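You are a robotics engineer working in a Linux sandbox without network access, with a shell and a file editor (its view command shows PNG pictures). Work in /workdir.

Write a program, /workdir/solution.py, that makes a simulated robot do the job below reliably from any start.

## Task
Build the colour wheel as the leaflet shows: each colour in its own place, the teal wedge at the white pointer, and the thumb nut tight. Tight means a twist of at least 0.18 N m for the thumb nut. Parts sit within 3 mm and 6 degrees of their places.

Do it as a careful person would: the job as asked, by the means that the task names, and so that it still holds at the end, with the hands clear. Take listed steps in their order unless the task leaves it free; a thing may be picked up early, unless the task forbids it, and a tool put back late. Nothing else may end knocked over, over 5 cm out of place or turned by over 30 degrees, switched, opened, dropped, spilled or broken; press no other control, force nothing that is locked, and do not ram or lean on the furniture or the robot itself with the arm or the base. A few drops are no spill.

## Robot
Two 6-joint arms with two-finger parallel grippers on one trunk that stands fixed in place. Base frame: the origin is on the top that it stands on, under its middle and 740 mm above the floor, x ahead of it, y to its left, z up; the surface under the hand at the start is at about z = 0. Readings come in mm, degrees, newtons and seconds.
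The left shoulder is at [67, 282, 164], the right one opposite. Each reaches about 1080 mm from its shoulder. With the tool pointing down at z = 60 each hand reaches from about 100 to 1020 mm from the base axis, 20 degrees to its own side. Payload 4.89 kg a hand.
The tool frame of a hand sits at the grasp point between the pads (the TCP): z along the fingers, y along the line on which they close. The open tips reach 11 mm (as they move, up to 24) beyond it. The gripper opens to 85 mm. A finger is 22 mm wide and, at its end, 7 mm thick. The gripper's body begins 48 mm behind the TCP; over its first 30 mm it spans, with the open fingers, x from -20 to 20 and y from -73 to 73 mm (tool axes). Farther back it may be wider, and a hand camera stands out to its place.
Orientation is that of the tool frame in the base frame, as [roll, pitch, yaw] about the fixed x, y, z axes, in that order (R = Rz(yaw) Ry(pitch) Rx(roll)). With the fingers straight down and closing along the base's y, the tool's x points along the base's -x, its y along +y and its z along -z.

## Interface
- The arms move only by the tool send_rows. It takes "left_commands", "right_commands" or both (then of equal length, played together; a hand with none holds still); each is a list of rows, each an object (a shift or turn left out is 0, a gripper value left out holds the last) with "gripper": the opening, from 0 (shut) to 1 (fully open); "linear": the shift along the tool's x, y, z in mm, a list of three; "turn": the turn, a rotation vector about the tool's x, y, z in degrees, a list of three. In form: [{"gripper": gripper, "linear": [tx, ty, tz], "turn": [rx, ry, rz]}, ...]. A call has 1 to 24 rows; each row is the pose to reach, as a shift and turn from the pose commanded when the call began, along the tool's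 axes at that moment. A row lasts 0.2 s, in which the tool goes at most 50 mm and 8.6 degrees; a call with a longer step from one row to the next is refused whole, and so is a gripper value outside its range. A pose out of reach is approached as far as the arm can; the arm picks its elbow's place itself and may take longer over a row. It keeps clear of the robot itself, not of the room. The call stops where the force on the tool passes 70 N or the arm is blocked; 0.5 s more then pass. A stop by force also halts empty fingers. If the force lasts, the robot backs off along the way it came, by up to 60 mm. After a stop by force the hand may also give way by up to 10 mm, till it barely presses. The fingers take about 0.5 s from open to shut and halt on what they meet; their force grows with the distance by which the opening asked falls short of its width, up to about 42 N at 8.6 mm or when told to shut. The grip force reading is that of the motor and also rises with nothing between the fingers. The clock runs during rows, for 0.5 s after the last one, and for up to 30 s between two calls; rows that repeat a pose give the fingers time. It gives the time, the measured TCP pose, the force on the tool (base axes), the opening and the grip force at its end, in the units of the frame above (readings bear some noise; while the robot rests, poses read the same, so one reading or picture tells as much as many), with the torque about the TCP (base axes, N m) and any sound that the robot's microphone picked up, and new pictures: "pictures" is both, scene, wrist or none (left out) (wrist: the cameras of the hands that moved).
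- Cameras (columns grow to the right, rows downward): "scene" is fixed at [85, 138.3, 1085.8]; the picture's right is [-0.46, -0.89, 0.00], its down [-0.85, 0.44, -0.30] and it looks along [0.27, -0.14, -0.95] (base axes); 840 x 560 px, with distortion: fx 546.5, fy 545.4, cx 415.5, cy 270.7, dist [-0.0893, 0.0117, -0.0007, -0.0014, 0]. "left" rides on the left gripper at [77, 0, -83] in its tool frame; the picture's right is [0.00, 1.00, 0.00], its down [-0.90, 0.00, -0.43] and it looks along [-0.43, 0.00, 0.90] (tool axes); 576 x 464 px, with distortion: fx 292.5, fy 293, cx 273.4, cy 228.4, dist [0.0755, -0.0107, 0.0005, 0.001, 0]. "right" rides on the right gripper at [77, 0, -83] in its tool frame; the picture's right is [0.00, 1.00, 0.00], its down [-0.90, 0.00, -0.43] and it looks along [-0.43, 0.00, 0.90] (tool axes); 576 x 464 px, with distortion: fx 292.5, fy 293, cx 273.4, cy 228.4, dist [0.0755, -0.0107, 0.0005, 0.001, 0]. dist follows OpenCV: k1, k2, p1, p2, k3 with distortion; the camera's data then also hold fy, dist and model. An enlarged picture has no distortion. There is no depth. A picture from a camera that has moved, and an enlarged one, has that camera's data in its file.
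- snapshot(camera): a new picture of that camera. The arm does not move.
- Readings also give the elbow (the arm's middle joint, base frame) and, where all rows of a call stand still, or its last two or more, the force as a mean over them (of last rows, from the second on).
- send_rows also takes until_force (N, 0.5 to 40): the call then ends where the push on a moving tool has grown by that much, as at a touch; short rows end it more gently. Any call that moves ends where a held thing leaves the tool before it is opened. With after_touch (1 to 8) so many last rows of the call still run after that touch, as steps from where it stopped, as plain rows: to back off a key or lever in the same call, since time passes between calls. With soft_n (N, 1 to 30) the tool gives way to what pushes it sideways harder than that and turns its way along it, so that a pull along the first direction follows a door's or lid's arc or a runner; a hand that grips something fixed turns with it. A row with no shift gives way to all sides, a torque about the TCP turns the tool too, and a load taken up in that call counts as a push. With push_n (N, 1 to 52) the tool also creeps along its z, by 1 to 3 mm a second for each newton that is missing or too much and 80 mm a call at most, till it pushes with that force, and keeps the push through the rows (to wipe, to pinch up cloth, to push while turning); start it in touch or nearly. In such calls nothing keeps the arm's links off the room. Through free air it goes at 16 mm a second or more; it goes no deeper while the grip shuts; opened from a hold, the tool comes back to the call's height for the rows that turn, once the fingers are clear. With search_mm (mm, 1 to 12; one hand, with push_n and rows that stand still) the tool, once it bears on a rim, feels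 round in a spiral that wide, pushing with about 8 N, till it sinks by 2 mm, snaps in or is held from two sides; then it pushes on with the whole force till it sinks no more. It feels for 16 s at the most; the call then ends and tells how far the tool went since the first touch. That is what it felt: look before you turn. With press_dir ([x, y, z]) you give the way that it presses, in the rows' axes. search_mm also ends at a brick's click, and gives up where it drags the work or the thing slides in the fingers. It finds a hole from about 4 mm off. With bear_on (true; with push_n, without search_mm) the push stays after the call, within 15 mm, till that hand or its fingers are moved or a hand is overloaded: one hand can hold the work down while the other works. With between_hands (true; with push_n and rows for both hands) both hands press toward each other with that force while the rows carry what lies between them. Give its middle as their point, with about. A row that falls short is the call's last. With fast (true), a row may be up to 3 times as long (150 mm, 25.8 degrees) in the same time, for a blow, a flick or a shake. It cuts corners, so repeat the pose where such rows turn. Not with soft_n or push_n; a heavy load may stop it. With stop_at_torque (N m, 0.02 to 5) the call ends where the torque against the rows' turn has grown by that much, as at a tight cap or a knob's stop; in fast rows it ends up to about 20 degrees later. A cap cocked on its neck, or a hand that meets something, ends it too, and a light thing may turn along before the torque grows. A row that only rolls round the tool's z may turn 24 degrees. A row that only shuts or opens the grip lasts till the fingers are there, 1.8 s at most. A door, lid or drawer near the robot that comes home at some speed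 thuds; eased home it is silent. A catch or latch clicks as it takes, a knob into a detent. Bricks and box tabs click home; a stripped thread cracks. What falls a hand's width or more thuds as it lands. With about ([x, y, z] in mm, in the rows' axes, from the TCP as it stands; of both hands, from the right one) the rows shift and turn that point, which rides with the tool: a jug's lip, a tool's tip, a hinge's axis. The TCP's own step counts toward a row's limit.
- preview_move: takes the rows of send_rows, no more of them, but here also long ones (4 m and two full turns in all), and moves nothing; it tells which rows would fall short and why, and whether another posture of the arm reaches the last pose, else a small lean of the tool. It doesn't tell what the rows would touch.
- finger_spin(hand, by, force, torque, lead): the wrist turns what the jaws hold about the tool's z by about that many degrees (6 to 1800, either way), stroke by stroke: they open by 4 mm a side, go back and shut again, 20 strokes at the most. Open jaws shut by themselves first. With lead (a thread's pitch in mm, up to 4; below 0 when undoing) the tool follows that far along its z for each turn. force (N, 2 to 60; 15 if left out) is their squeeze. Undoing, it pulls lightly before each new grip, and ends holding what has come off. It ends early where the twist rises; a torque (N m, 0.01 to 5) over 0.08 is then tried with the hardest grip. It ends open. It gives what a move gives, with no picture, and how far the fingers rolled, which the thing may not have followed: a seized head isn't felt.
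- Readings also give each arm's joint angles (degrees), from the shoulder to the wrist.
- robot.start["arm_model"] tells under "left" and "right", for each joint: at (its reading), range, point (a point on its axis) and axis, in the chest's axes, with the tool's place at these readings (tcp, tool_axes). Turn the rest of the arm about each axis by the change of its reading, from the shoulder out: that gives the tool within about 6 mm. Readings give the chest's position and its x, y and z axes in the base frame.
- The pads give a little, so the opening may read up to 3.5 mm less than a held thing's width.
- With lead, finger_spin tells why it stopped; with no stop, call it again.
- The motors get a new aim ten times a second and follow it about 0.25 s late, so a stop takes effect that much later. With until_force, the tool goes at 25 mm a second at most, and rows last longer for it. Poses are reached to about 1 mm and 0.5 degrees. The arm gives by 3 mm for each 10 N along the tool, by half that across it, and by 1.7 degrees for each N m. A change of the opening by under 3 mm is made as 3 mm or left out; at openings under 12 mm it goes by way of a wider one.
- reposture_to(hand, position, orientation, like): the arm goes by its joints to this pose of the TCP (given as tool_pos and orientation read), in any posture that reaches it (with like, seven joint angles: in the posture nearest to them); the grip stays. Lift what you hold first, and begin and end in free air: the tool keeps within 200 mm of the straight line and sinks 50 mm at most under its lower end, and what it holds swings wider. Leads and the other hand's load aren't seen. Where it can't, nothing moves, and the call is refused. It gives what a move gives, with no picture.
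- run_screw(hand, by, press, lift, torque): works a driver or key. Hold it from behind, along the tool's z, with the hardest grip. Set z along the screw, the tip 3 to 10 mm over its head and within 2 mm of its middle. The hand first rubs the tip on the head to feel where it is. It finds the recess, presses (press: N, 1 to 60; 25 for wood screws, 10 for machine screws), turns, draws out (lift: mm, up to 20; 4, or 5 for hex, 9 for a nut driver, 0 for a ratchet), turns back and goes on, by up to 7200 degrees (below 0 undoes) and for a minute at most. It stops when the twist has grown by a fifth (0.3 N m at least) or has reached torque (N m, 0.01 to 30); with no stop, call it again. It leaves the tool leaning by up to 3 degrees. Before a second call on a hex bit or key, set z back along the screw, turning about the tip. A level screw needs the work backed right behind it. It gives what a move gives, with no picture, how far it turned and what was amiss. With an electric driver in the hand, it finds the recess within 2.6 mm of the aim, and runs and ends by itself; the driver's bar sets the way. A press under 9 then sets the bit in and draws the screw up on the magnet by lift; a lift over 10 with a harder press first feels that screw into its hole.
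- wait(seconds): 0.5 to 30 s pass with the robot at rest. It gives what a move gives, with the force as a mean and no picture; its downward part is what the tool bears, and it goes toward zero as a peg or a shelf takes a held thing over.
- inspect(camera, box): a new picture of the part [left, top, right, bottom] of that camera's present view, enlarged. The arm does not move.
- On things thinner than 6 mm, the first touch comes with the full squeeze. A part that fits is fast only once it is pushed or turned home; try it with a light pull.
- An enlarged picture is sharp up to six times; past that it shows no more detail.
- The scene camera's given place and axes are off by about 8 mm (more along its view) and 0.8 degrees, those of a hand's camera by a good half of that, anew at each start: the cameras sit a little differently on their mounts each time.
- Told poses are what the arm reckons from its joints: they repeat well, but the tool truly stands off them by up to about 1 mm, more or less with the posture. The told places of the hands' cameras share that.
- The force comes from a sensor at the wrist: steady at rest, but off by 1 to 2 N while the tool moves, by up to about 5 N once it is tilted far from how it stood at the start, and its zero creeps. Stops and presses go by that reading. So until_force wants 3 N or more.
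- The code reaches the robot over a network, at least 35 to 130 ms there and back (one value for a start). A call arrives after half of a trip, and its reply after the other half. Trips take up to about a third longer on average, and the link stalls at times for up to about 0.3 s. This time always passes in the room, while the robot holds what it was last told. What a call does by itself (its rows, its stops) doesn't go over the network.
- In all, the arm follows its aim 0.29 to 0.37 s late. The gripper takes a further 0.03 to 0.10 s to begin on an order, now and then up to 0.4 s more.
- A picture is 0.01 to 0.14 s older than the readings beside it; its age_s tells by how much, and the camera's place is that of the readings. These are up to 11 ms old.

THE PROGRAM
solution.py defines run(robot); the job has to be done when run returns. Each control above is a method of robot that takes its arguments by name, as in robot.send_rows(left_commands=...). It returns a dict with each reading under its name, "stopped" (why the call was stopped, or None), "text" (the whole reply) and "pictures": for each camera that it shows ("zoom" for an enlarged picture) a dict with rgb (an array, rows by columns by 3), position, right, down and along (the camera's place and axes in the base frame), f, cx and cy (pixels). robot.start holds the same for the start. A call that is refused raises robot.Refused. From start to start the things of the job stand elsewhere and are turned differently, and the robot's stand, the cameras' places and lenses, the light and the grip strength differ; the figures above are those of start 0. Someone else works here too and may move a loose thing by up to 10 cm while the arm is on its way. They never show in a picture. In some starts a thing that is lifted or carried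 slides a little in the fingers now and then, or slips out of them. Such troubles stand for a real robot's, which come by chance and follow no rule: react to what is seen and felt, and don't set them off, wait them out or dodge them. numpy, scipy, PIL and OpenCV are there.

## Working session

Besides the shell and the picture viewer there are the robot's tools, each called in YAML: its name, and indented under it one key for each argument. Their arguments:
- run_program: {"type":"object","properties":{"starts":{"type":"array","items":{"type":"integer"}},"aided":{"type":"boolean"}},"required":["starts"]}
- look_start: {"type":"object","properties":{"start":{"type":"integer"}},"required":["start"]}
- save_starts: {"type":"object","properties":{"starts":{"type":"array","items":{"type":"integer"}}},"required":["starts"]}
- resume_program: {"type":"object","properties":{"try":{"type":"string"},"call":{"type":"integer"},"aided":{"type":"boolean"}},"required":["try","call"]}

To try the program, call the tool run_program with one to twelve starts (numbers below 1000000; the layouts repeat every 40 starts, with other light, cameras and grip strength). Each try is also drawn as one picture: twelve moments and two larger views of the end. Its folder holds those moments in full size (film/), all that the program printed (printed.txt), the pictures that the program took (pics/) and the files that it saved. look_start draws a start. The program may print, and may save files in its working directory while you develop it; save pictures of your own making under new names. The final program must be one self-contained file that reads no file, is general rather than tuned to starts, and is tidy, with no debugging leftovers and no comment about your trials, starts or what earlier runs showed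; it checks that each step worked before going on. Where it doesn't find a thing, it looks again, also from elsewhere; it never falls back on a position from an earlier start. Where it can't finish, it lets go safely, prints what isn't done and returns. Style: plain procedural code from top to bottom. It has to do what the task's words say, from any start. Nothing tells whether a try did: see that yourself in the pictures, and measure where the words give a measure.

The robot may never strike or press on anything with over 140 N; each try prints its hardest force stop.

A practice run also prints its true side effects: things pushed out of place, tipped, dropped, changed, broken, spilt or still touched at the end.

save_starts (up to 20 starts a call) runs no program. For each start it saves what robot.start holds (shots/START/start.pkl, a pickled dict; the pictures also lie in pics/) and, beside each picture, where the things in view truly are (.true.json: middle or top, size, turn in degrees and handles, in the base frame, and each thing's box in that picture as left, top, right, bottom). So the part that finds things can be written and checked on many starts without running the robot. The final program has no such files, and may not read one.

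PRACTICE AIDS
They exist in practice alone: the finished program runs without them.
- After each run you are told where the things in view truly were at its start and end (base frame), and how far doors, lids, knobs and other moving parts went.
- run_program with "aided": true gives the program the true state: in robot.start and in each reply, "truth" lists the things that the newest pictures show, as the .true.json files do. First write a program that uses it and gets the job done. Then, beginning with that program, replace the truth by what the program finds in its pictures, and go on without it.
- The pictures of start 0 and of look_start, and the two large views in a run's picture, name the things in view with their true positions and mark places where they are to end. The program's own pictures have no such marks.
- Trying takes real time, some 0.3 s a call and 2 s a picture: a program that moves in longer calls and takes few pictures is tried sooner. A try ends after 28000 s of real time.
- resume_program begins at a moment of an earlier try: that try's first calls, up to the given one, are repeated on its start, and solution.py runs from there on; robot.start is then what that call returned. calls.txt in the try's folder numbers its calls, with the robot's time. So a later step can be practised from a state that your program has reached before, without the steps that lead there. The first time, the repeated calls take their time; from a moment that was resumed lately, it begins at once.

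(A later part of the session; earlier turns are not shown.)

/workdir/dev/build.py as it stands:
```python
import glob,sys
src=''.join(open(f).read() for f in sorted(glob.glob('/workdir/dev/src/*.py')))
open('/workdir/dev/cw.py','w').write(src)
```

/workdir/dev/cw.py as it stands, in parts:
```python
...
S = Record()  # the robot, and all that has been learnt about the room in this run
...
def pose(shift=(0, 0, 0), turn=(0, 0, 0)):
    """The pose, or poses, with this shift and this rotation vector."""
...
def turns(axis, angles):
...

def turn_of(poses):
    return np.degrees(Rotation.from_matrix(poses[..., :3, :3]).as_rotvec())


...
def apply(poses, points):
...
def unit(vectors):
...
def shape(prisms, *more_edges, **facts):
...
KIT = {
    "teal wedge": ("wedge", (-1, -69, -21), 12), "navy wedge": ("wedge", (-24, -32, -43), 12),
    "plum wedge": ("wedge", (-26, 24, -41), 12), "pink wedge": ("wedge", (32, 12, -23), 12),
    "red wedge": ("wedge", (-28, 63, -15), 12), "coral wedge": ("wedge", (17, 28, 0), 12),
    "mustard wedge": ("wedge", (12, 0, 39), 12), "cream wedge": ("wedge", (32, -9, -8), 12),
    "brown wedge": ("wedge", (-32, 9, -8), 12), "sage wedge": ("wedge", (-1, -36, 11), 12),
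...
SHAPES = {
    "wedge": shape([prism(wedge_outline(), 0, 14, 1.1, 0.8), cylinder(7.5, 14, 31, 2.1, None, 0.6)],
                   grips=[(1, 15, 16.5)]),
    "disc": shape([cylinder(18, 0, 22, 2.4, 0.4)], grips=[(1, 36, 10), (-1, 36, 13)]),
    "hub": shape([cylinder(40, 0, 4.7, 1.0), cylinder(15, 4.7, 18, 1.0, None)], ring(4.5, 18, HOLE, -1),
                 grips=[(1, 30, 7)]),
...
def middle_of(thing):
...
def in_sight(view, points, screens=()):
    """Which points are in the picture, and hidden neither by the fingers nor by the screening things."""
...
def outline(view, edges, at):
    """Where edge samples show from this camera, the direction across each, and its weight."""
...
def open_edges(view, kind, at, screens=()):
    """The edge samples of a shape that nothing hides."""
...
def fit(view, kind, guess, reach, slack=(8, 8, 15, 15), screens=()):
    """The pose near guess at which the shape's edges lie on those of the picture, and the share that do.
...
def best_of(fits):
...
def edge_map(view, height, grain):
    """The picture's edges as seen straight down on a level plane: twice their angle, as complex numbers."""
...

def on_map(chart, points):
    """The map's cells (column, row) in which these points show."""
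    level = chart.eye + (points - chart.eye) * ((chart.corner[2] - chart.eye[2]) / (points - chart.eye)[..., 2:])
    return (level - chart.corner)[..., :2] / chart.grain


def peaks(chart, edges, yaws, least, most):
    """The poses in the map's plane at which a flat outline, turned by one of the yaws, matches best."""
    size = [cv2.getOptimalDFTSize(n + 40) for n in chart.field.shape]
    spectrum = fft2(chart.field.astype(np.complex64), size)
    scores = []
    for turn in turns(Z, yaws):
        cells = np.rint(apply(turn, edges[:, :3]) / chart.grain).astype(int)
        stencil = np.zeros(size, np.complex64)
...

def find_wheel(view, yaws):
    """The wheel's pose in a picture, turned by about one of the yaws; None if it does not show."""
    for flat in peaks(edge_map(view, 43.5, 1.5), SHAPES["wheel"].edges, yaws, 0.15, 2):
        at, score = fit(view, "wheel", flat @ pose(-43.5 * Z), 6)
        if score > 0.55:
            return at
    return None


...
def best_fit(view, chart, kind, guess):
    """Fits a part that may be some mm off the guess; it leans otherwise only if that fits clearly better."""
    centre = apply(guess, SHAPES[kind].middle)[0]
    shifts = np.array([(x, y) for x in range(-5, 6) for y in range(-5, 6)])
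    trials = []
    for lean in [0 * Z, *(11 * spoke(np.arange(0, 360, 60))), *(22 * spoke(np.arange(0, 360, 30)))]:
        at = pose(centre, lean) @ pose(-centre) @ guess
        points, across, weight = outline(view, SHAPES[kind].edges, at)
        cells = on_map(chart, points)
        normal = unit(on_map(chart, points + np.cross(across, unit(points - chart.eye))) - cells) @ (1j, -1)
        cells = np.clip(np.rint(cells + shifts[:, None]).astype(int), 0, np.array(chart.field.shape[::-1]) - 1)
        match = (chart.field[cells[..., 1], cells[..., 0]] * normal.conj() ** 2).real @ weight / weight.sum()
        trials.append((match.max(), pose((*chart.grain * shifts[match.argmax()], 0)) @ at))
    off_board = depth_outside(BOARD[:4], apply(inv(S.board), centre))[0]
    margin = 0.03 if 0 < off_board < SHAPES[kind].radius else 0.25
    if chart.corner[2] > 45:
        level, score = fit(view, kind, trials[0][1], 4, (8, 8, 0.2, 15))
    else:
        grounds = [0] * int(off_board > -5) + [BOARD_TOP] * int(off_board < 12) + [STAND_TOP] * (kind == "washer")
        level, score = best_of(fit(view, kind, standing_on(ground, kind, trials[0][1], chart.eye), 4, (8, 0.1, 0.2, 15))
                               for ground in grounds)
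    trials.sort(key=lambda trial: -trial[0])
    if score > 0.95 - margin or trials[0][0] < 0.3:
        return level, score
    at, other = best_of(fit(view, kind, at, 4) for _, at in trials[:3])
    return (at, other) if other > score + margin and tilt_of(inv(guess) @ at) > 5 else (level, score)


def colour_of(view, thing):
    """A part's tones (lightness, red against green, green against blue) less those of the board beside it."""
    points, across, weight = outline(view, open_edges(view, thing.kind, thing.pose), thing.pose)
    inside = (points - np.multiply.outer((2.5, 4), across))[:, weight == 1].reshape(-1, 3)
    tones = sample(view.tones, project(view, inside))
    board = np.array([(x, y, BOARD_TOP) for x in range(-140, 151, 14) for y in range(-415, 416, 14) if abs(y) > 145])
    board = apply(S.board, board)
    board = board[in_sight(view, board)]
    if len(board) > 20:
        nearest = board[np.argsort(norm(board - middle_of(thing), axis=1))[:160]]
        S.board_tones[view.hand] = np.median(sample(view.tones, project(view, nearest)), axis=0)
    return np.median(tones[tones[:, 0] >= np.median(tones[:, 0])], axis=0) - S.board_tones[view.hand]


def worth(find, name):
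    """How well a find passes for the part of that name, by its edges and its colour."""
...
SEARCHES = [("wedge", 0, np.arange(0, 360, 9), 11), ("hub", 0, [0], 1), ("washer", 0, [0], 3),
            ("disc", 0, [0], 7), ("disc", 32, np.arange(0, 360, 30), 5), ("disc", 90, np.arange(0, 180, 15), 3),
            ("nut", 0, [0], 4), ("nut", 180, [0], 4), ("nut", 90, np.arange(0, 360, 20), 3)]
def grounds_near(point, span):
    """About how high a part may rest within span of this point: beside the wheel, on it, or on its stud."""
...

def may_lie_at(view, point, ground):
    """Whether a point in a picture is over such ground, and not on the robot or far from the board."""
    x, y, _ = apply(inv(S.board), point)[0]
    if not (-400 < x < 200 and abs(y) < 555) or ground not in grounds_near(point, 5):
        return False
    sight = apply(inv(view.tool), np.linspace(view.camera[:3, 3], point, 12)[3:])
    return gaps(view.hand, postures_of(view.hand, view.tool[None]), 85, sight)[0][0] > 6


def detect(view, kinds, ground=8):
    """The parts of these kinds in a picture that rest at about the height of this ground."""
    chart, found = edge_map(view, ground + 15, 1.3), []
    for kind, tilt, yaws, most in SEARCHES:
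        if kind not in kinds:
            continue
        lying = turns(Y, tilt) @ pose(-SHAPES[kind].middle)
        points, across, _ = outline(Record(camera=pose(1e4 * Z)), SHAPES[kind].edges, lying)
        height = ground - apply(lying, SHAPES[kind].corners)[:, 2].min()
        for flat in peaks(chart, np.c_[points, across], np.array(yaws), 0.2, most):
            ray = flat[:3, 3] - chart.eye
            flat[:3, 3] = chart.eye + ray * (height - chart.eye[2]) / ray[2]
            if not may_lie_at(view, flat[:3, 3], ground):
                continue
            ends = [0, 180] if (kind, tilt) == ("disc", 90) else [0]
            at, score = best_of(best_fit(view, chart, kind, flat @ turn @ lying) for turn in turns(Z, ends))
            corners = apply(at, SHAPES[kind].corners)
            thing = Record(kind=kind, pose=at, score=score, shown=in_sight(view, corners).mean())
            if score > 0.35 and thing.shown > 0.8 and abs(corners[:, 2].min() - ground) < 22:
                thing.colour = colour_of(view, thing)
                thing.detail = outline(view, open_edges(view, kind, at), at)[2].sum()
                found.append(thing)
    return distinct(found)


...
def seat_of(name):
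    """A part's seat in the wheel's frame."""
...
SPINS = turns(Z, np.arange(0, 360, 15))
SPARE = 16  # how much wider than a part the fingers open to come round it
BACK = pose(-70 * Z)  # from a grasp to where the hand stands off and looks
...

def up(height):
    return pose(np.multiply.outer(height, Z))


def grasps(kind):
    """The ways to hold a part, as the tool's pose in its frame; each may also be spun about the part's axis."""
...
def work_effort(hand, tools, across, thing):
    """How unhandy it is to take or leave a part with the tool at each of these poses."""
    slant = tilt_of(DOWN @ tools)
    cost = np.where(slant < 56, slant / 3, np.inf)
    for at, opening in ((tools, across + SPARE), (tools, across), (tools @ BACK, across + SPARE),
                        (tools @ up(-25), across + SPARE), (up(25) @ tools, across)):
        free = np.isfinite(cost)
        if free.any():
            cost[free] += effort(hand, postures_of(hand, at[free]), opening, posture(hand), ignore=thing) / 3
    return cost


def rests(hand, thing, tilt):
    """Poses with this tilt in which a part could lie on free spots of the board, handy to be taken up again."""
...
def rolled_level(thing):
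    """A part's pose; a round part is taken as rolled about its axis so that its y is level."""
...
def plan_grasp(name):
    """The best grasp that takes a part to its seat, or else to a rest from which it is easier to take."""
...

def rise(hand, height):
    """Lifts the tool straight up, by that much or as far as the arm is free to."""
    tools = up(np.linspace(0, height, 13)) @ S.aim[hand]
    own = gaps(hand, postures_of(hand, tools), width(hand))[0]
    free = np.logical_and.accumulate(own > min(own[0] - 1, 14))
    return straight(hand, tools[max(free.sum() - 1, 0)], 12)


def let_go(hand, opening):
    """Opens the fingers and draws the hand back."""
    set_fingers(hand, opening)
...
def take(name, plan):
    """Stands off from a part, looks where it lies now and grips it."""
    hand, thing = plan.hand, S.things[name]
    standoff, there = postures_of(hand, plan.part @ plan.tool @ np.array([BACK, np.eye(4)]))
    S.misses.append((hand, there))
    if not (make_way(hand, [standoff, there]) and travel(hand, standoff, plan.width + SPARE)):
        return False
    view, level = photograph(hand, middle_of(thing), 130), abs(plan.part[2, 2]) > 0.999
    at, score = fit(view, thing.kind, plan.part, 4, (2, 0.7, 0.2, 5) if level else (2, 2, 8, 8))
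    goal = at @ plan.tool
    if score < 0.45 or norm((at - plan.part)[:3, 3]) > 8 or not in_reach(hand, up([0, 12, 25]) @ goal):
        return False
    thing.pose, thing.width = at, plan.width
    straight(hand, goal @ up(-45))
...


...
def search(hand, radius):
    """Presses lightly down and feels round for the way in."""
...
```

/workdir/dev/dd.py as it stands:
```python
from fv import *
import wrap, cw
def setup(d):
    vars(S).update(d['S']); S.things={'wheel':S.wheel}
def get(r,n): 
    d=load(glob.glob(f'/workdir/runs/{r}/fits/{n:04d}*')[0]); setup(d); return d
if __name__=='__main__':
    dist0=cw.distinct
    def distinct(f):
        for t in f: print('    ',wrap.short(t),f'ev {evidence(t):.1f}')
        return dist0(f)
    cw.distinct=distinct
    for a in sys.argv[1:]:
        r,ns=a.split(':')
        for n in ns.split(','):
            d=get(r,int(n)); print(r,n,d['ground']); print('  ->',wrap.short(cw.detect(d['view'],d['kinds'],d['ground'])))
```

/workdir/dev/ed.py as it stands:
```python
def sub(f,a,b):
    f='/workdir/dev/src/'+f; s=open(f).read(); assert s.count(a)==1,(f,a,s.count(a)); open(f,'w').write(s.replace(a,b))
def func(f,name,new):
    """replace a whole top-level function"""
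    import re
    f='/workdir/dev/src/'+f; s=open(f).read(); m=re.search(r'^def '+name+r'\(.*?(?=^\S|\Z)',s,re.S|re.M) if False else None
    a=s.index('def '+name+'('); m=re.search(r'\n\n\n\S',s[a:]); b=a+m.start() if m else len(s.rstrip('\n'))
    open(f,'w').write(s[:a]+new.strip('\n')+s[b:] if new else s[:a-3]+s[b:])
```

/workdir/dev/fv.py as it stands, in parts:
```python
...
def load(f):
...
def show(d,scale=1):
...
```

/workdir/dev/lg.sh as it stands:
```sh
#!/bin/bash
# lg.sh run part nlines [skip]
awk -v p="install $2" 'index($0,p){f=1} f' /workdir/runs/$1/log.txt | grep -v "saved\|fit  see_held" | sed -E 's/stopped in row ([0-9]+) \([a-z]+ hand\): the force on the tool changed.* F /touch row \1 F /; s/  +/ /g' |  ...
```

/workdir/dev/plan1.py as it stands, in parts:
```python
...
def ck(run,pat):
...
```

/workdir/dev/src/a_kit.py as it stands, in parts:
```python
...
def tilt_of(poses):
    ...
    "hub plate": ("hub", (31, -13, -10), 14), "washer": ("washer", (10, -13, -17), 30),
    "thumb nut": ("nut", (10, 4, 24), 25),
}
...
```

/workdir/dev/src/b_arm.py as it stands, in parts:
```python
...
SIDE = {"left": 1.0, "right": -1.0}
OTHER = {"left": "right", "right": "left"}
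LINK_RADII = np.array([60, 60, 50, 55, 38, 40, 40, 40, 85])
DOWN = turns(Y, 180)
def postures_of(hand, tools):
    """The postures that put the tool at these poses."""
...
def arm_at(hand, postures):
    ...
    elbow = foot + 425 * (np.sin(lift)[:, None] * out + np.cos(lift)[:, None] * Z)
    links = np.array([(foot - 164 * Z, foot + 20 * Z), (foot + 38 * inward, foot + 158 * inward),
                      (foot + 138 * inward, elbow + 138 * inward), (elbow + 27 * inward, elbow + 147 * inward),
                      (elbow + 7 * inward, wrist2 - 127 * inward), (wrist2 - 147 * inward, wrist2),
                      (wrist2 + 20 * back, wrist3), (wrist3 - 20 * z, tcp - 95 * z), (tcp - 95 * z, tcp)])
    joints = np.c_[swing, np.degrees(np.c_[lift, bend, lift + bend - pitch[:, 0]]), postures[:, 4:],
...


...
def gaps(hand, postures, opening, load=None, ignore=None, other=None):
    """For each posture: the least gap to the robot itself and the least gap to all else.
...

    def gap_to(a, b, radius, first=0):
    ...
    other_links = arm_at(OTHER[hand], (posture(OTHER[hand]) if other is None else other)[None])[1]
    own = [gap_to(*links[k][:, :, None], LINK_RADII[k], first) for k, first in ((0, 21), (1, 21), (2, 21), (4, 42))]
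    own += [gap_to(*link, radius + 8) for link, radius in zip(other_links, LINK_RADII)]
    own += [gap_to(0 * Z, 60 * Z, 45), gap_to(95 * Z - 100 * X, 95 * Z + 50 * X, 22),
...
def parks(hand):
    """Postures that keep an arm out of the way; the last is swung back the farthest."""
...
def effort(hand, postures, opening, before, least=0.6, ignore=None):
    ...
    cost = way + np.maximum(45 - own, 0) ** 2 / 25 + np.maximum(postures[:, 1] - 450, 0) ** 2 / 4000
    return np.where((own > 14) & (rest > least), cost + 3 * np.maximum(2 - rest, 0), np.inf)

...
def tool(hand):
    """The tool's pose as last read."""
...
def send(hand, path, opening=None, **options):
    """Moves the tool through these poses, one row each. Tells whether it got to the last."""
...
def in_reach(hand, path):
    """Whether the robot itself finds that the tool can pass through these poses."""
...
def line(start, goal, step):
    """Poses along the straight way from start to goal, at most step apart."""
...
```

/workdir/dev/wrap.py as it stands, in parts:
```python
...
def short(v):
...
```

```bash
cd /workdir/dev; export OMP_NUM_THREADS=1 OPENBLAS_NUM_THREADS=1; rm -rf src_v2; cp -r src src_v2; cp cw.py cw_old.py; python3 - <<'E'
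from ed import *
func('d_fit.py','on_map','''def on_map(chart, points):
    """The map's cells (column, row) in which these points show."""
    level = chart.eye + (points - chart.eye) * ((chart.corner[2] - chart.eye[2]) / (points - chart.eye)[..., 2:])
    return (level - chart.corner)[..., :2] / chart.grain


def traced(view, chart, edges, at):
    """How edge samples would show in the map: their cells, and the factors that match them with its field."""
    points, across, weight = outline(view, edges, at)
    cells = on_map(chart, points)
    along = unit(on_map(chart, points + np.cross(across, unit(points - chart.eye))) - cells)
    return cells, (along @ (-1j, -1)) ** 2 * weight / weight.sum()
''')
func('d_fit.py','peaks','''def peaks(view, chart, kind, poses, least, most):
    """The poses at which a shape matches the map best, when these poses are shifted about at their heights."""
    size = [cv2.getOptimalDFTSize(n + 40) for n in chart.field.shape]
    spectrum = fft2(chart.field.astype(np.complex64), size)
    sight = view.camera[:3, :3] @ np.r_[(np.array(view.rgb.shape[1::-1]) / 2 - view.centre) / view.f, 1]
    poses, scores = poses.copy(), []
    for at in poses:
        middle = apply(at, SHAPES[kind].middle)[0]
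        at[:3, 3] += chart.eye + sight * (middle - chart.eye)[2] / sight[2] - middle
        cells, factors = traced(view, chart, SHAPES[kind].edges, at)
        cells = np.rint(cells - on_map(chart, chart.eye + sight)).astype(int)
        stencil = np.zeros(size, np.complex64)
        np.add.at(stencil, (cells[:, 1] % size[0], cells[:, 0] % size[1]), factors.conj())
        scores.append(ifft2(spectrum * fft2(stencil).conj()).real)
    best, which = np.max(scores, 0).astype(np.float32), np.argmax(scores, 0)
    rows, columns = np.nonzero((best > least) & (best == cv2.dilate(best, np.ones((15, 15)))))
    for k in np.argsort(-best[rows, columns])[:most]:
        at, ray = poses[which[rows[k], columns[k]]], chart.corner + chart.grain * np.r_[columns[k], rows[k], 0] - chart.eye
        middle = apply(at, SHAPES[kind].middle)[0]
        yield pose(chart.eye + ray * (middle - chart.eye)[2] / ray[2] - middle) @ at
''')
func('d_fit.py','find_wheel','''def find_wheel(view, yaws):
    """The wheel's pose in a picture, turned by about one of the yaws; None if it does not show."""
    for guess in peaks(view, edge_map(view, 43.5, 1.5), "wheel", turns(Z, yaws), 0.15, 2):
        at, score = fit(view, "wheel", guess, 6)
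        if score > 0.55:
            return at
    return None
''')
sub('d_fit.py','''        points, across, weight = outline(view, SHAPES[kind].edges, at)
        cells = on_map(chart, points)
        normal = unit(on_map(chart, points + np.cross(across, unit(points - chart.eye))) - cells) @ (1j, -1)
''','''        cells, factors = traced(view, chart, SHAPES[kind].edges, at)
''')
sub('d_fit.py','''(chart.field[cells[..., 1], cells[..., 0]] * normal.conj() ** 2).real @ weight / weight.sum()''','''(chart.field[cells[..., 1], cells[..., 0]] @ factors).real''')
func('d_fit.py','detect','''def detect(view, kinds, ground=8):
    """The parts of these kinds in a picture that rest at about the height of this ground."""
    chart, found = edge_map(view, ground + 15, 1.3), []
    for kind, tilt, yaws, most in SEARCHES:
        if kind not in kinds:
            continue
        lying = up(ground - apply(turns(Y, tilt), SHAPES[kind].corners)[:, 2].min()) @ turns(Y, tilt)
        for guess in peaks(view, chart, kind, turns(Z, yaws) @ lying, 0.2, most):
            if not may_lie_at(view, apply(guess, SHAPES[kind].middle)[0], ground):
                continue
            ends = [guess, guess @ up(22) @ turns(Y, 180)] if (kind, tilt) == ("disc", 90) else [guess]
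            at, score = best_of(best_fit(view, chart, kind, end) for end in ends)
            corners = apply(at, SHAPES[kind].corners)
            thing = Record(kind=kind, pose=at, score=score, shown=in_sight(view, corners).mean())
            if score > 0.35 and thing.shown > 0.8 and -14 < corners[:, 2].min() - ground < 22:
                thing.colour = colour_of(view, thing)
                thing.detail = outline(view, open_edges(view, kind, at), at)[2].sum()
                found.append(thing)
    return distinct(found)
''')
func('d_fit.py','may_lie_at','''def may_lie_at(view, point, ground):
    """Whether a point in a picture is over such ground: not on the robot, on a seated disc or far from the board."""
    x, y, _ = apply(inv(S.board), point)[0]
    if not (-400 < x < 150 and abs(y) < 555) or ground not in grounds_near(point, 5):
        return False
    sight = np.linspace(view.camera[:3, 3], point, 12)
    discs = [S.things[name] for name in S.seated if KIT[name][0] == "disc"]
    clear = gaps(view.hand, postures_of(view.hand, view.tool[None]), 85, apply(inv(view.tool), sight[3:]))[0][0] > 2
    return clear and in_sight(view, 2 * sight[-1:] - sight[-4], discs)[0]
''')
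sub('d_fit.py','''    return np.median(tones[tones[:, 0] >= np.median(tones[:, 0])], axis=0) - S.board_tones[view.hand]''',
'''    plain = tones[:, 2 if thing.kind == "nut" else 0]  # shade darkens a part, and glints whiten the brass
    return np.median(tones[plain >= np.median(plain)], axis=0) - S.board_tones[view.hand]''')
sub('f_handling.py','''def up(height):
    return pose(np.multiply.outer(height, Z))


''','')
sub('a_kit.py','''def turn_of(poses):''','''def up(height):
    return pose(np.multiply.outer(height, Z))


def turn_of(poses):''')
# guard
sub('b_arm.py','LINK_RADII = np.array([60, 60, 50, 55, 38, 40, 40, 40, 85])','LINK_RADII = np.array([62, 65, 50, 55, 38, 40, 40, 40, 85, 87])')
sub('b_arm.py','''(wrist2 + 20 * back, wrist3), (wrist3 - 20 * z, tcp - 95 * z), (tcp - 95 * z, tcp)])''','''(wrist2 + 20 * back, wrist3), (wrist3 - 20 * z, tcp - 95 * z), (tcp - 95 * z, tcp),
                      (foot - 131 * Z, foot - 129 * Z)])''')
sub('b_arm.py','''(foot - 164 * Z, foot + 20 * Z)''','''(foot - 130 * Z, foot + 12 * Z)''')
sub('b_arm.py','''for k, first in ((0, 21), (1, 21), (2, 21), (4, 42))]
    own += [gap_to(*link, radius + 8) for link, radius in zip(other_links, LINK_RADII)]''','''
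           for k, first in ((0, 21), (1, 21), (2, 21), (4, 42), (9, 21))]
    own += [gap_to(*other_links[k], radius + 8 * (1 < k < 9)) for k, radius in enumerate(LINK_RADII)]''')
sub('b_arm.py','LINK_RADII[k], first) \n','LINK_RADII[k], first)\n')
E
python3 build.py; cat > dd2.py <<'E'
"""compare detect now with the saved results"""
from dd import *
import collections
files=sorted(f for r in sys.argv[1].split(',') for f in glob.glob(f'/workdir/runs/{r}/fits/*_s[up]*.pkl'))
out=[]
for f in files[int(sys.argv[2])::int(sys.argv[3])]:
    d=load(f)
    if 'found' not in d: continue
    setup(d)
    for n in S.seated: S.things[n]=Record(kind=KIT[n][0],pose=S.wheel.pose@seat_of(n))
    t=time.process_time(); r=cw.detect(d['view'],d['kinds'],d['ground']); out.append((f,d['name'],d['found'],r,time.process_time()-t))
pickle.dump(out,open(f'dd2_{sys.argv[2]}.pkl','wb'))
E
time (python3 dd2.py '021_*' 0 2 & python3 dd2.py '021_*' 1 2; wait); python3 dd.py 021_start2:171,172 021_start11:152,154,163,165
```

```text
021_start2 171 8
real	2m49.041s
user	5m18.512s
sys	0m9.668s
Traceback (most recent call last):
  File "/workdir/dev/dd.py", line 16, in <module>
    d=get(r,int(n)); print(r,n,d['ground']); print('  ->',wrap.short(cw.detect(d['view'],d['kinds'],d['ground'])))
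                                                                     ~~~~~~~~~^^^^^^^^^^^^^^^^^^^^^^^^^^^^^^^^^^
  File "/workdir/dev/cw.py", line 806, in detect
    if not may_lie_at(view, apply(guess, SHAPES[kind].middle)[0], ground):
           ~~~~~~~~~~^^^^^^^^^^^^^^^^^^^^^^^^^^^^^^^^^^^^^^^^^^^^^^^^^^^^
  File "/workdir/dev/cw.py", line 793, in may_lie_at
    discs = [S.things[name] for name in S.seated if KIT[name][0] == "disc"]
             ~~~~~~~~^^^^^^
KeyError: 'white disc'
```

```bash
cd /workdir/dev; export OMP_NUM_THREADS=1 OPENBLAS_NUM_THREADS=1; python3 - <<'E'
s=open('dd.py').read()
s=s.replace("S.things={'wheel':S.wheel}\n","S.things={'wheel':S.wheel}\n    for n in S.seated: S.things[n]=Record(kind=KIT[n][0],pose=S.wheel.pose@seat_of(n))\n")
open('dd.py','w').write(s)
E
python3 dd.py 021_start2:171,172 021_start11:152,154,163,165 | grep -v "^     "
cat > dd3.py <<'E'
from dd import *
from tr import truth
import collections,re
R=sorted([r for f in glob.glob('dd2_*.pkl') for r in pickle.load(open(f,'rb'))],key=lambda r:r[0])
print(len(R),'cpu',np.mean([r[4] for r in R]))
NUT={0:(248,-368),2:(148,-342),11:(153,-370),13:(91,-48)}
stat=collections.Counter(); bad=[]
for f,name,old,new,t in R:
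    s=int(re.search(r'start(\d+)',f)[1])
    for tag,A,Bb in (('lost',old,new),('new',new,old)):
        for a in A:
            if not any(b.kind==a.kind and norm(middle_of(a)-middle_of(b))<9 for b in Bb):
                w=max(worth(a,n) for n in KIT); stat[tag,a.kind]+=1
                if w>0.2: bad.append((tag,s,f[-15:-4],wrap.short(a),round(w,2)))
print(stat)
for b in sorted(bad): print(*b)
E
python3 dd3.py | cut -c1-130
```

```text
021_start2 171 8
  -> [nut[ 146.9 -343.6   13.5]t180 s0.78 c[-52.   7.  24.]]
021_start2 172 8
  -> [nut[ 147.5 -343.4   13.5]t180 s0.72 c[-16.   1.  22.]]
021_start11 152 8
  -> [nut[ 153.2 -368.5   13.5]t180 s0.83 c[-60.   8.  26.]]
021_start11 154 8
  -> [nut[ 153.9 -368.9   13.5]t180 s0.85 c[-66.   7.  24.]]
021_start11 163 8
  -> [nut[ 153.2 -369.7   13.5]t180 s0.85 c[-59.   8.  26.]]
021_start11 165 8
  -> [nut[ 153.8 -370.    13.5]t180 s0.80 c[-70.   8.  25.]]
430 cpu 0.7493046909511627
Counter({('lost', 'disc'): 53, ('lost', 'nut'): 25, ('new', 'nut'): 16, ('new', 'disc'): 13, ('lost', 'wedge'): 5, ('new', 'wedge'
lost 0 0003_survey wedge[226.2 244.8  27.5]t0 s0.75 c[-23. -31. -42.] 0.46
lost 0 0005_survey disc[ 523.5 -131.9   23.6]t75 s0.69 c[ 31. -12. -14.] 0.43
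lost 0 0005_survey disc[520.6 -56.2  38.1]t109 s0.59 c[ 27. -11. -14.] 0.32
lost 0 0006_survey nut[ 250.  -377.3   13.5]t0 s0.83 c[ 33. -10.   8.] 0.36
lost 0 s/0116_spot disc[451.7 -56.9  35.4]t0 s0.95 c[-70.   7.  -7.] 0.44
lost 0 s/0117_spot disc[ 526.7 -109.8   18. ]t90 s0.51 c[  1. -11. -14.] 0.22
lost 0 s/0121_spot disc[ 471.2 -262.3   10.3]t19 s0.49 c[ 29. -13. -10.] 0.21
lost 0 s/0121_spot disc[524.7  -4.7  15.4]t62 s0.58 c[ 15. -11. -16.] 0.29
lost 0 s/0130_spot disc[532.3 140.4  30. ]t90 s0.52 c[ 17. -10. -12.] 0.22
lost 0 s/0131_spot disc[452.8 134.   53.9]t9 s0.81 c[ 32. -13. -15.] 0.56
lost 0 s/0138_spot disc[451.9 135.4  48.5]t0 s0.90 c[ 58. -16. -18.] 0.62
lost 0 s/0141_spot disc[452.3 134.1  55.9]t10 s0.84 c[ 60. -16. -19.] 0.56
lost 0 s/0144_spot disc[446.2 130.   59.8]t0 s0.66 c[ 53. -16. -19.] 0.4
lost 0 s/0147_spot disc[452.7 135.5  46.8]t0 s0.68 c[ 57. -17. -20.] 0.4
lost 0 s/0148_spot disc[463.1 138.   32.5]t12 s0.63 c[ 54. -16. -19.] 0.36
lost 0 s/0149_spot disc[445.2 135.5  56.5]t1 s0.73 c[ 54. -16. -19.] 0.46
lost 2 0001_survey disc[521.8 228.7  24.5]t106 s0.49 c[ 37. -12. -15.] 0.23
lost 2 0005_survey disc[ 523.1 -123.9   24.7]t105 s0.69 c[ 47. -12. -15.] 0.43
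lost 2 s/0150_spot disc[256.9 -55.7  45.7]t0 s0.56 c[-61. -13. -19.] 0.31
lost 7 0001_survey wedge[185.9 336.   19.7]t24 s0.66 c[ 3. -7. -5.] 0.29
lost 7 0005_survey disc[520.  -47.1  38. ]t78 s0.58 c[ 35. -12. -14.] 0.33
lost 7 0005_survey disc[520.1 -80.4  37.9]t78 s0.61 c[ 35. -12. -15.] 0.36
lost 7 s/0168_spot nut[250.8 137.7  74.3]t25 s0.72 c[ 4.  5. 31.] 0.44
lost 7 s/0170_spot nut[253.9 135.1  60.4]t0 s0.56 c[-2.  5. 31.] 0.28
lost 7 s/0173_spot nut[258.7 129.6  60.5]t0 s0.57 c[ 2.  4. 31.] 0.3
lost 7 s/0176_spot nut[263.7 132.   60.8]t0 s0.74 c[33. -3. 25.] 0.45
lost 7 s/0178_spot nut[256.6 140.9  63.2]t0 s0.65 c[13.  4. 32.] 0.38
lost 7 s/0181_spot nut[265.9 134.9  64. ]t0 s0.79 c[ 40. -16.  11.] 0.24
lost 7 s/0184_spot nut[259.4 139.9  63.2]t12 s0.80 c[29. -5. 28.] 0.5
lost 7 s/0187_spot nut[255.5 136.7  59.5]t0 s0.52 c[-6.  5. 31.] 0.24
lost 7 s/0189_spot nut[261.6 129.   62.2]t0 s0.70 c[ 8.  4. 31.] 0.43
lost 11 0005_survey disc[ 521.6 -136.5   35.3]t70 s0.58 c[ 43. -13. -15.] 0.32
lost 11 0005_survey disc[521.1  -9.8  35.2]t70 s0.62 c[ 38. -12. -15.] 0.36
lost 38 0004_survey disc[181.3 411.5  18. ]t90 s0.67 c[ -9. -18. -22.] 0.42
lost 38 s/0155_spot disc[451.7 135.7  48.1]t0 s0.59 c[ 48. -14. -17.] 0.33
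new 0 0006_survey nut[ 249.6 -368.6   25.4]t0 s0.84 c[-56.  18.  34.] 0.37
new 2 s/0145_spot disc[257.9 -58.7  56. ]t32 s0.67 c[-69. -13. -20.] 0.42
new 2 s/0150_spot disc[264.5 -59.3  58.1]t61 s0.62 c[-61. -13. -19.] 0.37
new 2 s/0171_spot nut[ 146.9 -343.6   13.5]t180 s0.78 c[-52.   7.  24.] 0.45
new 2 s/0174_spot nut[ 147.  -343.9   13.4]t180 s0.82 c[-49.   7.  26.] 0.49
new 7 0006_survey nut[ 180.6 -398.6   13.5]t0 s0.89 c[-45.   6.  25.] 0.48
new 7 0008_survey nut[ 179.6 -398.3   13.4]t0 s0.90 c[-32.   6.  26.] 0.62
new 11 s/0152_spot nut[ 153.2 -368.5   13.5]t180 s0.83 c[-60.   8.  26.] 0.48
new 11 s/0154_spot nut[ 153.9 -368.9   13.5]t180 s0.85 c[-66.   7.  24.] 0.48
new 11 s/0163_spot nut[ 153.2 -369.7   13.5]t180 s0.85 c[-59.   8.  26.] 0.5
new 11 s/0165_spot nut[ 153.8 -370.    13.5]t180 s0.80 c[-70.   8.  25.] 0.42
new 11 s/0171_spot nut[ 153.5 -370.2   13.5]t180 s0.81 c[-53.   7.  26.] 0.48
new 38 s/0123_spot disc[181.8 411.   18. ]t90 s0.51 c[-28. -17. -20.] 0.23
new 38 s/0155_spot disc[451.4 145.5  69.1]t32 s0.66 c[ 48. -14. -17.] 0.41
```

```bash
cd /workdir/dev; export OMP_NUM_THREADS=1 OPENBLAS_NUM_THREADS=1; python3 - <<'E'
from ed import *
sub('a_kit.py','("nut", (10, 4, 24), 25)','("nut", (-35, 8, 27), 30)')
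E
python3 build.py; cat > t1.py <<'E'
from dd import *
for r,n,kind,c in (('021_start0',3,'wedge',(226,245)),('021_start7',1,'wedge',(186,336)),('021_start38',4,'disc',(181,411))):
    d=get(r,n); v=d['view']; chart=edge_map(v,23,1.3)
    for k,tilt,yaws,most in SEARCHES:
        if k!=kind: continue
        lying = up(8 - apply(turns(Y, tilt), SHAPES[kind].corners)[:, 2].min()) @ turns(Y, tilt)
        for i,g in enumerate(peaks(v,chart,kind,turns(Z,yaws)@lying,0.1,30)):
            m=apply(g,SHAPES[kind].middle)[0]
            if norm(m[:2]-c)<15:
                at,s=best_fit(v,chart,kind,g); print(r,tilt,i,most,m,may_lie_at(v,m,8),s,tilt_of(at),in_sight(v,apply(at,SHAPES[kind].corners)).mean(),apply(at,SHAPES[kind].corners)[:,2].min())
E
python3 t1.py
for s in 2 7 34 38 11; do echo "== $s"; awk '/ review/&&!/= review/{f=1} /install hub/{f=0} f' ../runs/021_start$s/log.txt | grep "shows_seated [a-z]* s" | head -14 | sed -E 's/.*shows_seated ([a-z])[a-z]* s([0-9.]+) d \[([^]]*)\].*/\1\2/' | tr '\n' ' '; echo;  awk '/ review/&&!/= review/{f=1} /install hub/{f=0} f' ../runs/021_start$s/log.txt | grep "install\|take\|check_seat" | cut -c1-100; done
```

```text
021_start0 0 17 11 [225.23 243.5   23.5 ] True 0.7488776676922201 0.0688286376783031 0.9166666666666666 11.949474442057674
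021_start7 0 13 11 [186.87 340.26  23.5 ] True 0.6599386972896127 23.951517491656677 0.9027777777777778 -2.0097578330985666
021_start38 0 19 7 [184.04 408.34  19.  ] True 0.28374244282710487 0.002769723163413275 1.0 -0.002877830572867505
021_start38 32 17 5 [184.72 407.19  26.88] True 0.38036114678912714 31.986278706054932 1.0 0.0007236644044148477
== 2
w0.81 w0.81 w0.85 w0.76 w0.75 w0.79 w0.88 w0.72 w0.74 w0.76 d0.83 d0.88 d0.00 d0.78 
1055  890.8  install black disc
1059  894.4   take black disc plan(left cost 17 rest None w36 lean 0 U[-65. 513.  73.  -4. 116. -66.
1063  898.8    fit 143 take disc s0.20 d [ 0.63 -1.76  0.84] r [-1.2 -2.5  1.1]
1063  898.8    = take False 
1091  929.8   = install True cpu7.9
== 7
w0.76 w0.77 w0.64 w0.82 w0.76 w0.82 w0.77 w0.71 w0.72 w0.74 d0.00 d0.79 d0.90 d0.79 
1063  931.2  install white disc
1083  951.2   = install True cpu2.5
== 34
w0.69 w0.67 w0.67 w0.65 w0.77 w0.67 w0.68 w0.59 w0.79 w0.83 d0.82 d0.00 d0.87 d0.66 
 996  800.2  install grey disc
1000  803.6   take grey disc plan(left cost 39 rest None w36 lean 0 U[ -46.  628.   74.   27.   93.
1004  808.5    fit 135 take disc s0.21 d [ 1.3  -0.17  0.42] r [-1.  -2.5  1.8]
1004  808.5    = take False 
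1008  812.6   take grey disc plan(left cost 39 rest None w36 lean 0 U[ -47.  606.   74.  -31.   95.
1012  817.1    fit 138 take disc s0.33 d [0.01 1.81 1.87] r [ 4.3 -2.  12.1]
1012  817.1    = take False 
1032  833.9   = install True cpu7.0
== 38
w0.73 w0.57 w0.66 w0.74 w0.76 w0.72 w0.62 w0.70 w0.73 w0.69 d0.00 d0.77 d0.86 d0.75 
1057 1123.4  install white disc
1077 1144.9   = install True cpu3.2
== 11
w0.77 w0.75 w0.70 w0.77 w0.77 w0.73 w0.76 w0.72 w0.78 w0.83 d0.50 d0.92 d0.95 d0.77 
```

```bash
cd /workdir/dev; for s in 34 38; do echo == $s; W=200 ./lg.sh 021_start$s thumb 200 | awk '/tighten/{f=1} f' | sed -E 's/^ *[0-9]+ [0-9.]+ //' | tr '\n' ';' | sed -E 's/;tz//g' | tr ';' '\n' | cut -c1-260 | head -24; done; grep -h "check_seat False\|= take False\|= put_in False\|holds False\|send short\|thud" ../runs/021_start{2,7,34,38,11,0,20}/log.txt | awk '{print $3,$4,$5}' | sort | uniq -c
```

```text
== 34
tighten left nut[304.6 -11.6 94. ]t0 s0.81 c[-21. 7. 28.]
! finger_spin None | fingers rolled: 1130.0 strokes: 7 F [0.3, -0.8, -0.1] T [0.12, 0.04, -0.01] P [304.3, -11.0, 112.9] w 44.9 -0.02 0.02 -0.04 0.01
= twist False 
! finger_spin None | fingers rolled: 920.0 strokes: 6 F [0.1, -0.2, 0.3] T [0.03, 0.02, 0.01] P [304.4, -11.1, 109.1] w 44.9 -0.03 0.03 0.01 0.03
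= twist False 
! finger_spin the twist at the wrist rose to the torque asked for | fingers rolled: 128.0 strokes: 3 F [0.8, -0.4, -0.2] T [0.06, 0.11, -0.02] P [303.9, -10.7, 108.3] w 44.0 0.0 0.18 0.34 0.29 0.29 0.19 -0.06 0.24 0.14 0.18 -0.07 0.15 0.14 0.03 -0.01
= tighten True 
fit 171 see_wheel wheel s0.66 d [-0.95 0.96 0.07] r [ 0. 0. -0.1]
fit 172 shows_seated nut s0.74 d [ 0.12 -0.07 0.06] r [-0. -0. -0.]
= install True cpu7.7
END cpu 84
== 38
tighten left nut[355.3 39.9 93.5]t0 s0.80 c[ 0. 4. 28.]
! finger_spin None | fingers rolled: 1060.0 strokes: 7 F [0.6, -1.3, 0.0] T [0.21, 0.11, 0.01] P [354.3, 40.3, 110.8] w 44.0 0.03 0.04 0.03 0.02
= twist False 
! finger_spin None | fingers rolled: 920.0 strokes: 6 F [0.7, -1.1, 0.0] T [0.14, 0.1, 0.0] P [353.8, 40.9, 107.5] w 44.0 0.01 0.02 0.03 0.02
= twist False 
! finger_spin the twist at the wrist rose to the torque asked for | fingers rolled: 206.0 strokes: 4 F [0.6, -1.1, -0.2] T [0.16, 0.07, 0.01] P [353.2, 40.9, 106.8] w 44.0 -0.01 0.29 0.33 0.3 0.39
= tighten True 
fit 185 see_wheel wheel s0.72 d [-1.96 0.87 0.06] r [0.1 0. 0.2]
fit 186 shows_seated nut s0.69 d [0.24 0.11 0.03] r [-0. -0. -0.1]
= install True cpu2.7
END cpu 107
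     11 = put_in False
     30 = take False
      6 holds False 0.0
      4 send short left
```

```bash
cd /workdir/dev; export OMP_NUM_THREADS=1 OPENBLAS_NUM_THREADS=1; python3 - <<'E'
from ed import *
sub('d_fit.py','def peaks(view, chart, kind, poses, least, most):\n    """The poses at which a shape matches the map best, when these poses are shifted about at their heights."""',
 'def peaks(view, chart, kind, poses, least):\n    """Where a shape matches the map when these poses are shifted about at their heights, the best first."""')
sub('d_fit.py','np.argsort(-best[rows, columns])[:most]:','np.argsort(-best[rows, columns])[:60]:')
sub('d_fit.py','for guess in peaks(view, edge_map(view, 43.5, 1.5), "wheel", turns(Z, yaws), 0.15, 2):','for guess in islice(peaks(view, edge_map(view, 43.5, 1.5), "wheel", turns(Z, yaws), 0.12), 2):')
sub('d_fit.py','''        for guess in peaks(view, chart, kind, turns(Z, yaws) @ lying, 0.2, most):
            if not may_lie_at(view, apply(guess, SHAPES[kind].middle)[0], ground):
                continue
''','''        guesses = (guess for guess in peaks(view, chart, kind, turns(Z, yaws) @ lying, 0.16)
                   if may_lie_at(view, apply(guess, SHAPES[kind].middle)[0], ground))
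        for guess in islice(guesses, most):
''')
func('f_handling.py','rise','''def rise(hand, height):
    """Lifts the tool by that much, or by less if it must; more along the fingers where the robot is in the way."""
    for share in 1, 0.4:
        for lean in 0, 0.5, 1, 4:
            way = Z - lean * S.aim[hand][:3, 2]
            path = line(S.aim[hand], pose(share * height * way / way[2]) @ S.aim[hand], 12)
            if in_reach(hand, path):
                return send(hand, path)
    return False
''')
sub('f_handling.py','not in_reach(hand, up([0, 12, 25]) @ goal)','not in_reach(hand, line(S.aim[hand], goal, 15))')
sub('f_handling.py','''    for at, opening in ((tools, across + SPARE), (tools, across), (tools @ BACK, across + SPARE),
                        (tools @ up(-25), across + SPARE), (up(25) @ tools, across)):''','''    for at, opening in ((tools, across + SPARE), (tools, across), (tools @ BACK, across + SPARE),
                        (tools @ up(-25), across + SPARE), (up(12) @ tools @ up(-12), across)):''')
sub('b_arm.py','(own > 14) & (rest > least)','(own > 10) & (rest > least)')
E
python3 build.py; cat > t2.py <<'E'
from plan1 import *
import cw
ck('021_start20','install_white'); t=S.things['white disc']; print(wrap.short(t),t.pose[:3,2])
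print(wrap.short(plan_grasp('white disc')))
for flip in (0,1):
  if flip: t.pose=t.pose@up(22)@turns(Y,180)
  for hand in SIDE:
    for g in grasps('disc'):
        tools=rolled_level(t)@SPINS@g.tool; slant=tilt_of(DOWN@tools)
        res=[]
        for at,op in ((tools,g.width+SPARE),(tools,g.width),(tools@BACK,g.width+SPARE)):
            res.append(gaps(hand,postures_of(hand,at),op,ignore=t,other=parks(OTHER[hand])[-1]))
        res=np.array(res); own,rest=res.min(0)
        for k in np.nonzero((slant<66)&(own>0)&(rest>-2))[0]: print(flip,hand,g.end,g.lean,g.width,'slant',slant[k].round(),'own',res[:,0,k].round(),'rest',res[:,1,k].round(1),postures_of(hand,tools[k]).round())
  break
E
python3 t2.py | head -50
```

```text
disc[180.7 407.6  18. ]t90 s0.85 c[ 20. -12. -16.] [-1.    0.03  0.  ]
None
0 left -1 50 36 slant 40.0 own [35. 33. 84.] rest [-0.5  1.3 48.3] [  23.  125.   29.   37.  106. -160.]
0 left -1 -50 36 slant 40.0 own [33. 33. 84.] rest [-0.5  1.3 48.3] [ 23. 125.  29.  37. 106.  20.]
0 right -1 50 36 slant 40.0 own [35. 33. 84.] rest [-0.5  1.3 48.3] [  61.  794.   29.   21.   55. -124.]
0 right -1 -50 36 slant 40.0 own [35. 33. 84.] rest [-0.5  1.3 48.3] [ 61. 794.  29.  21.  55.  56.]
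0 right 0 90 36 slant 20.0 own [25. 23. 55.] rest [ 8.9  7.7 65.6] [  67.  810.   35.    8.   71. -113.]
0 right 0 90 36 slant 25.0 own [24. 23. 58.] rest [ 3.5  3.4 55.1] [  65.  799.   34.   -5.   66. -115.]
0 right 0 90 36 slant 25.0 own [ 6.  6. 40.] rest [ 3.5  3.4 55.1] [ 65. 799.  34.  -5.  66.  65.]
0 right 0 90 36 slant 30.0 own [17. 17. 37.] rest [-0.7  1.2 47.9] [  70.  809.   33.  -29.   81. -106.]
0 right 0 90 36 slant 15.0 own [ 2.  2. 13.] rest [ 7.   6.7 62.6] [  71.  818.   35.  -14.   86. -107.]
```

```bash
cd /workdir/dev; export OMP_NUM_THREADS=1 OPENBLAS_NUM_THREADS=1; cat > t2.py <<'E'
from plan1 import *
import cw
ck('021_start20','install_white'); t=S.things['white disc']; print(S.hands,{n:wrap.short(x)[:28] for n,x in S.things.items() if n not in S.seated})
for hand in SIDE:
    for g in grasps('disc'):
        c=work_effort(hand,rolled_level(t)@SPINS@g.tool,g.width,t)
        if np.isfinite(c).any(): print(hand,g.end,g.lean,c.min(), [len(rests(hand,t,k)) for k in (0,90,180)])
E
python3 t2.py; awk '/ calibrate/{f=1} /survey/{f=0} f' ../runs/021_start20/log.txt | grep -v in_reach | cut -c1-150 | head -40
```

```text
['left'] {'wheel': 'wheel[354.3  40.7  48.2]t0', 'white disc': 'disc[180.7 407.6  18. ]t90 s', 'grey disc': 'disc[275.1 400.9  21.1]t0 s0', 'black disc': 'disc[444.5 419.8  20.5]t1 s0', 'gold disc': 'disc[460.3 323.   18.5]t1 s0', 'hub plate': 'hub[ 463.6 -258.9   21. ]t0 ', 'washer': 'washer[ 329.1 -344.3   22. ]', 'thumb nut': 'nut[ 226.2 -440.    13.4]t0 '}
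right 0 90 113.32568531350107 [3, 24, 3]
   4    3.0 calibrate left
  20   22.6  = calibrate None cpu1.5
  20   22.6 calibrate right
  36   22.6    = travel False 
  36   22.6   = make_way False 
  52   22.6    = travel False 
  52   22.6   = make_way False 
  68   22.6    = travel False 
  68   22.6   = make_way False 
  84   22.6    = travel False 
  84   22.6   = make_way False 
 100   22.6    = travel False 
 100   22.6   = make_way False 
 116   22.6    = travel False 
 116   22.6   = make_way False 
 132   22.6    = travel False 
 132   22.6   = make_way False 
 148   22.6    = travel False 
 148   22.6   = make_way False 
 164   22.6    = travel False 
 164   22.6   = make_way False 
 180   22.6    = travel False 
 180   22.6   = make_way False 
 196   22.6    = travel False 
 196   22.6   = make_way False 
 212   22.6    = travel False 
 212   22.6   = make_way False 
 228   22.6    = travel False 
 228   22.6   = make_way False 
 244   22.6    = travel False 
 244   22.6   = make_way False 
 260   22.6    = travel False 
 260   22.6   = make_way False 
 276   22.6    = travel False 
 276   22.6   = make_way False 
 292   22.6    = travel False 
 292   22.6   = make_way False 
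 308   22.6    = travel False 
 308   22.6   = make_way False 
 324   22.6    = travel False 
```

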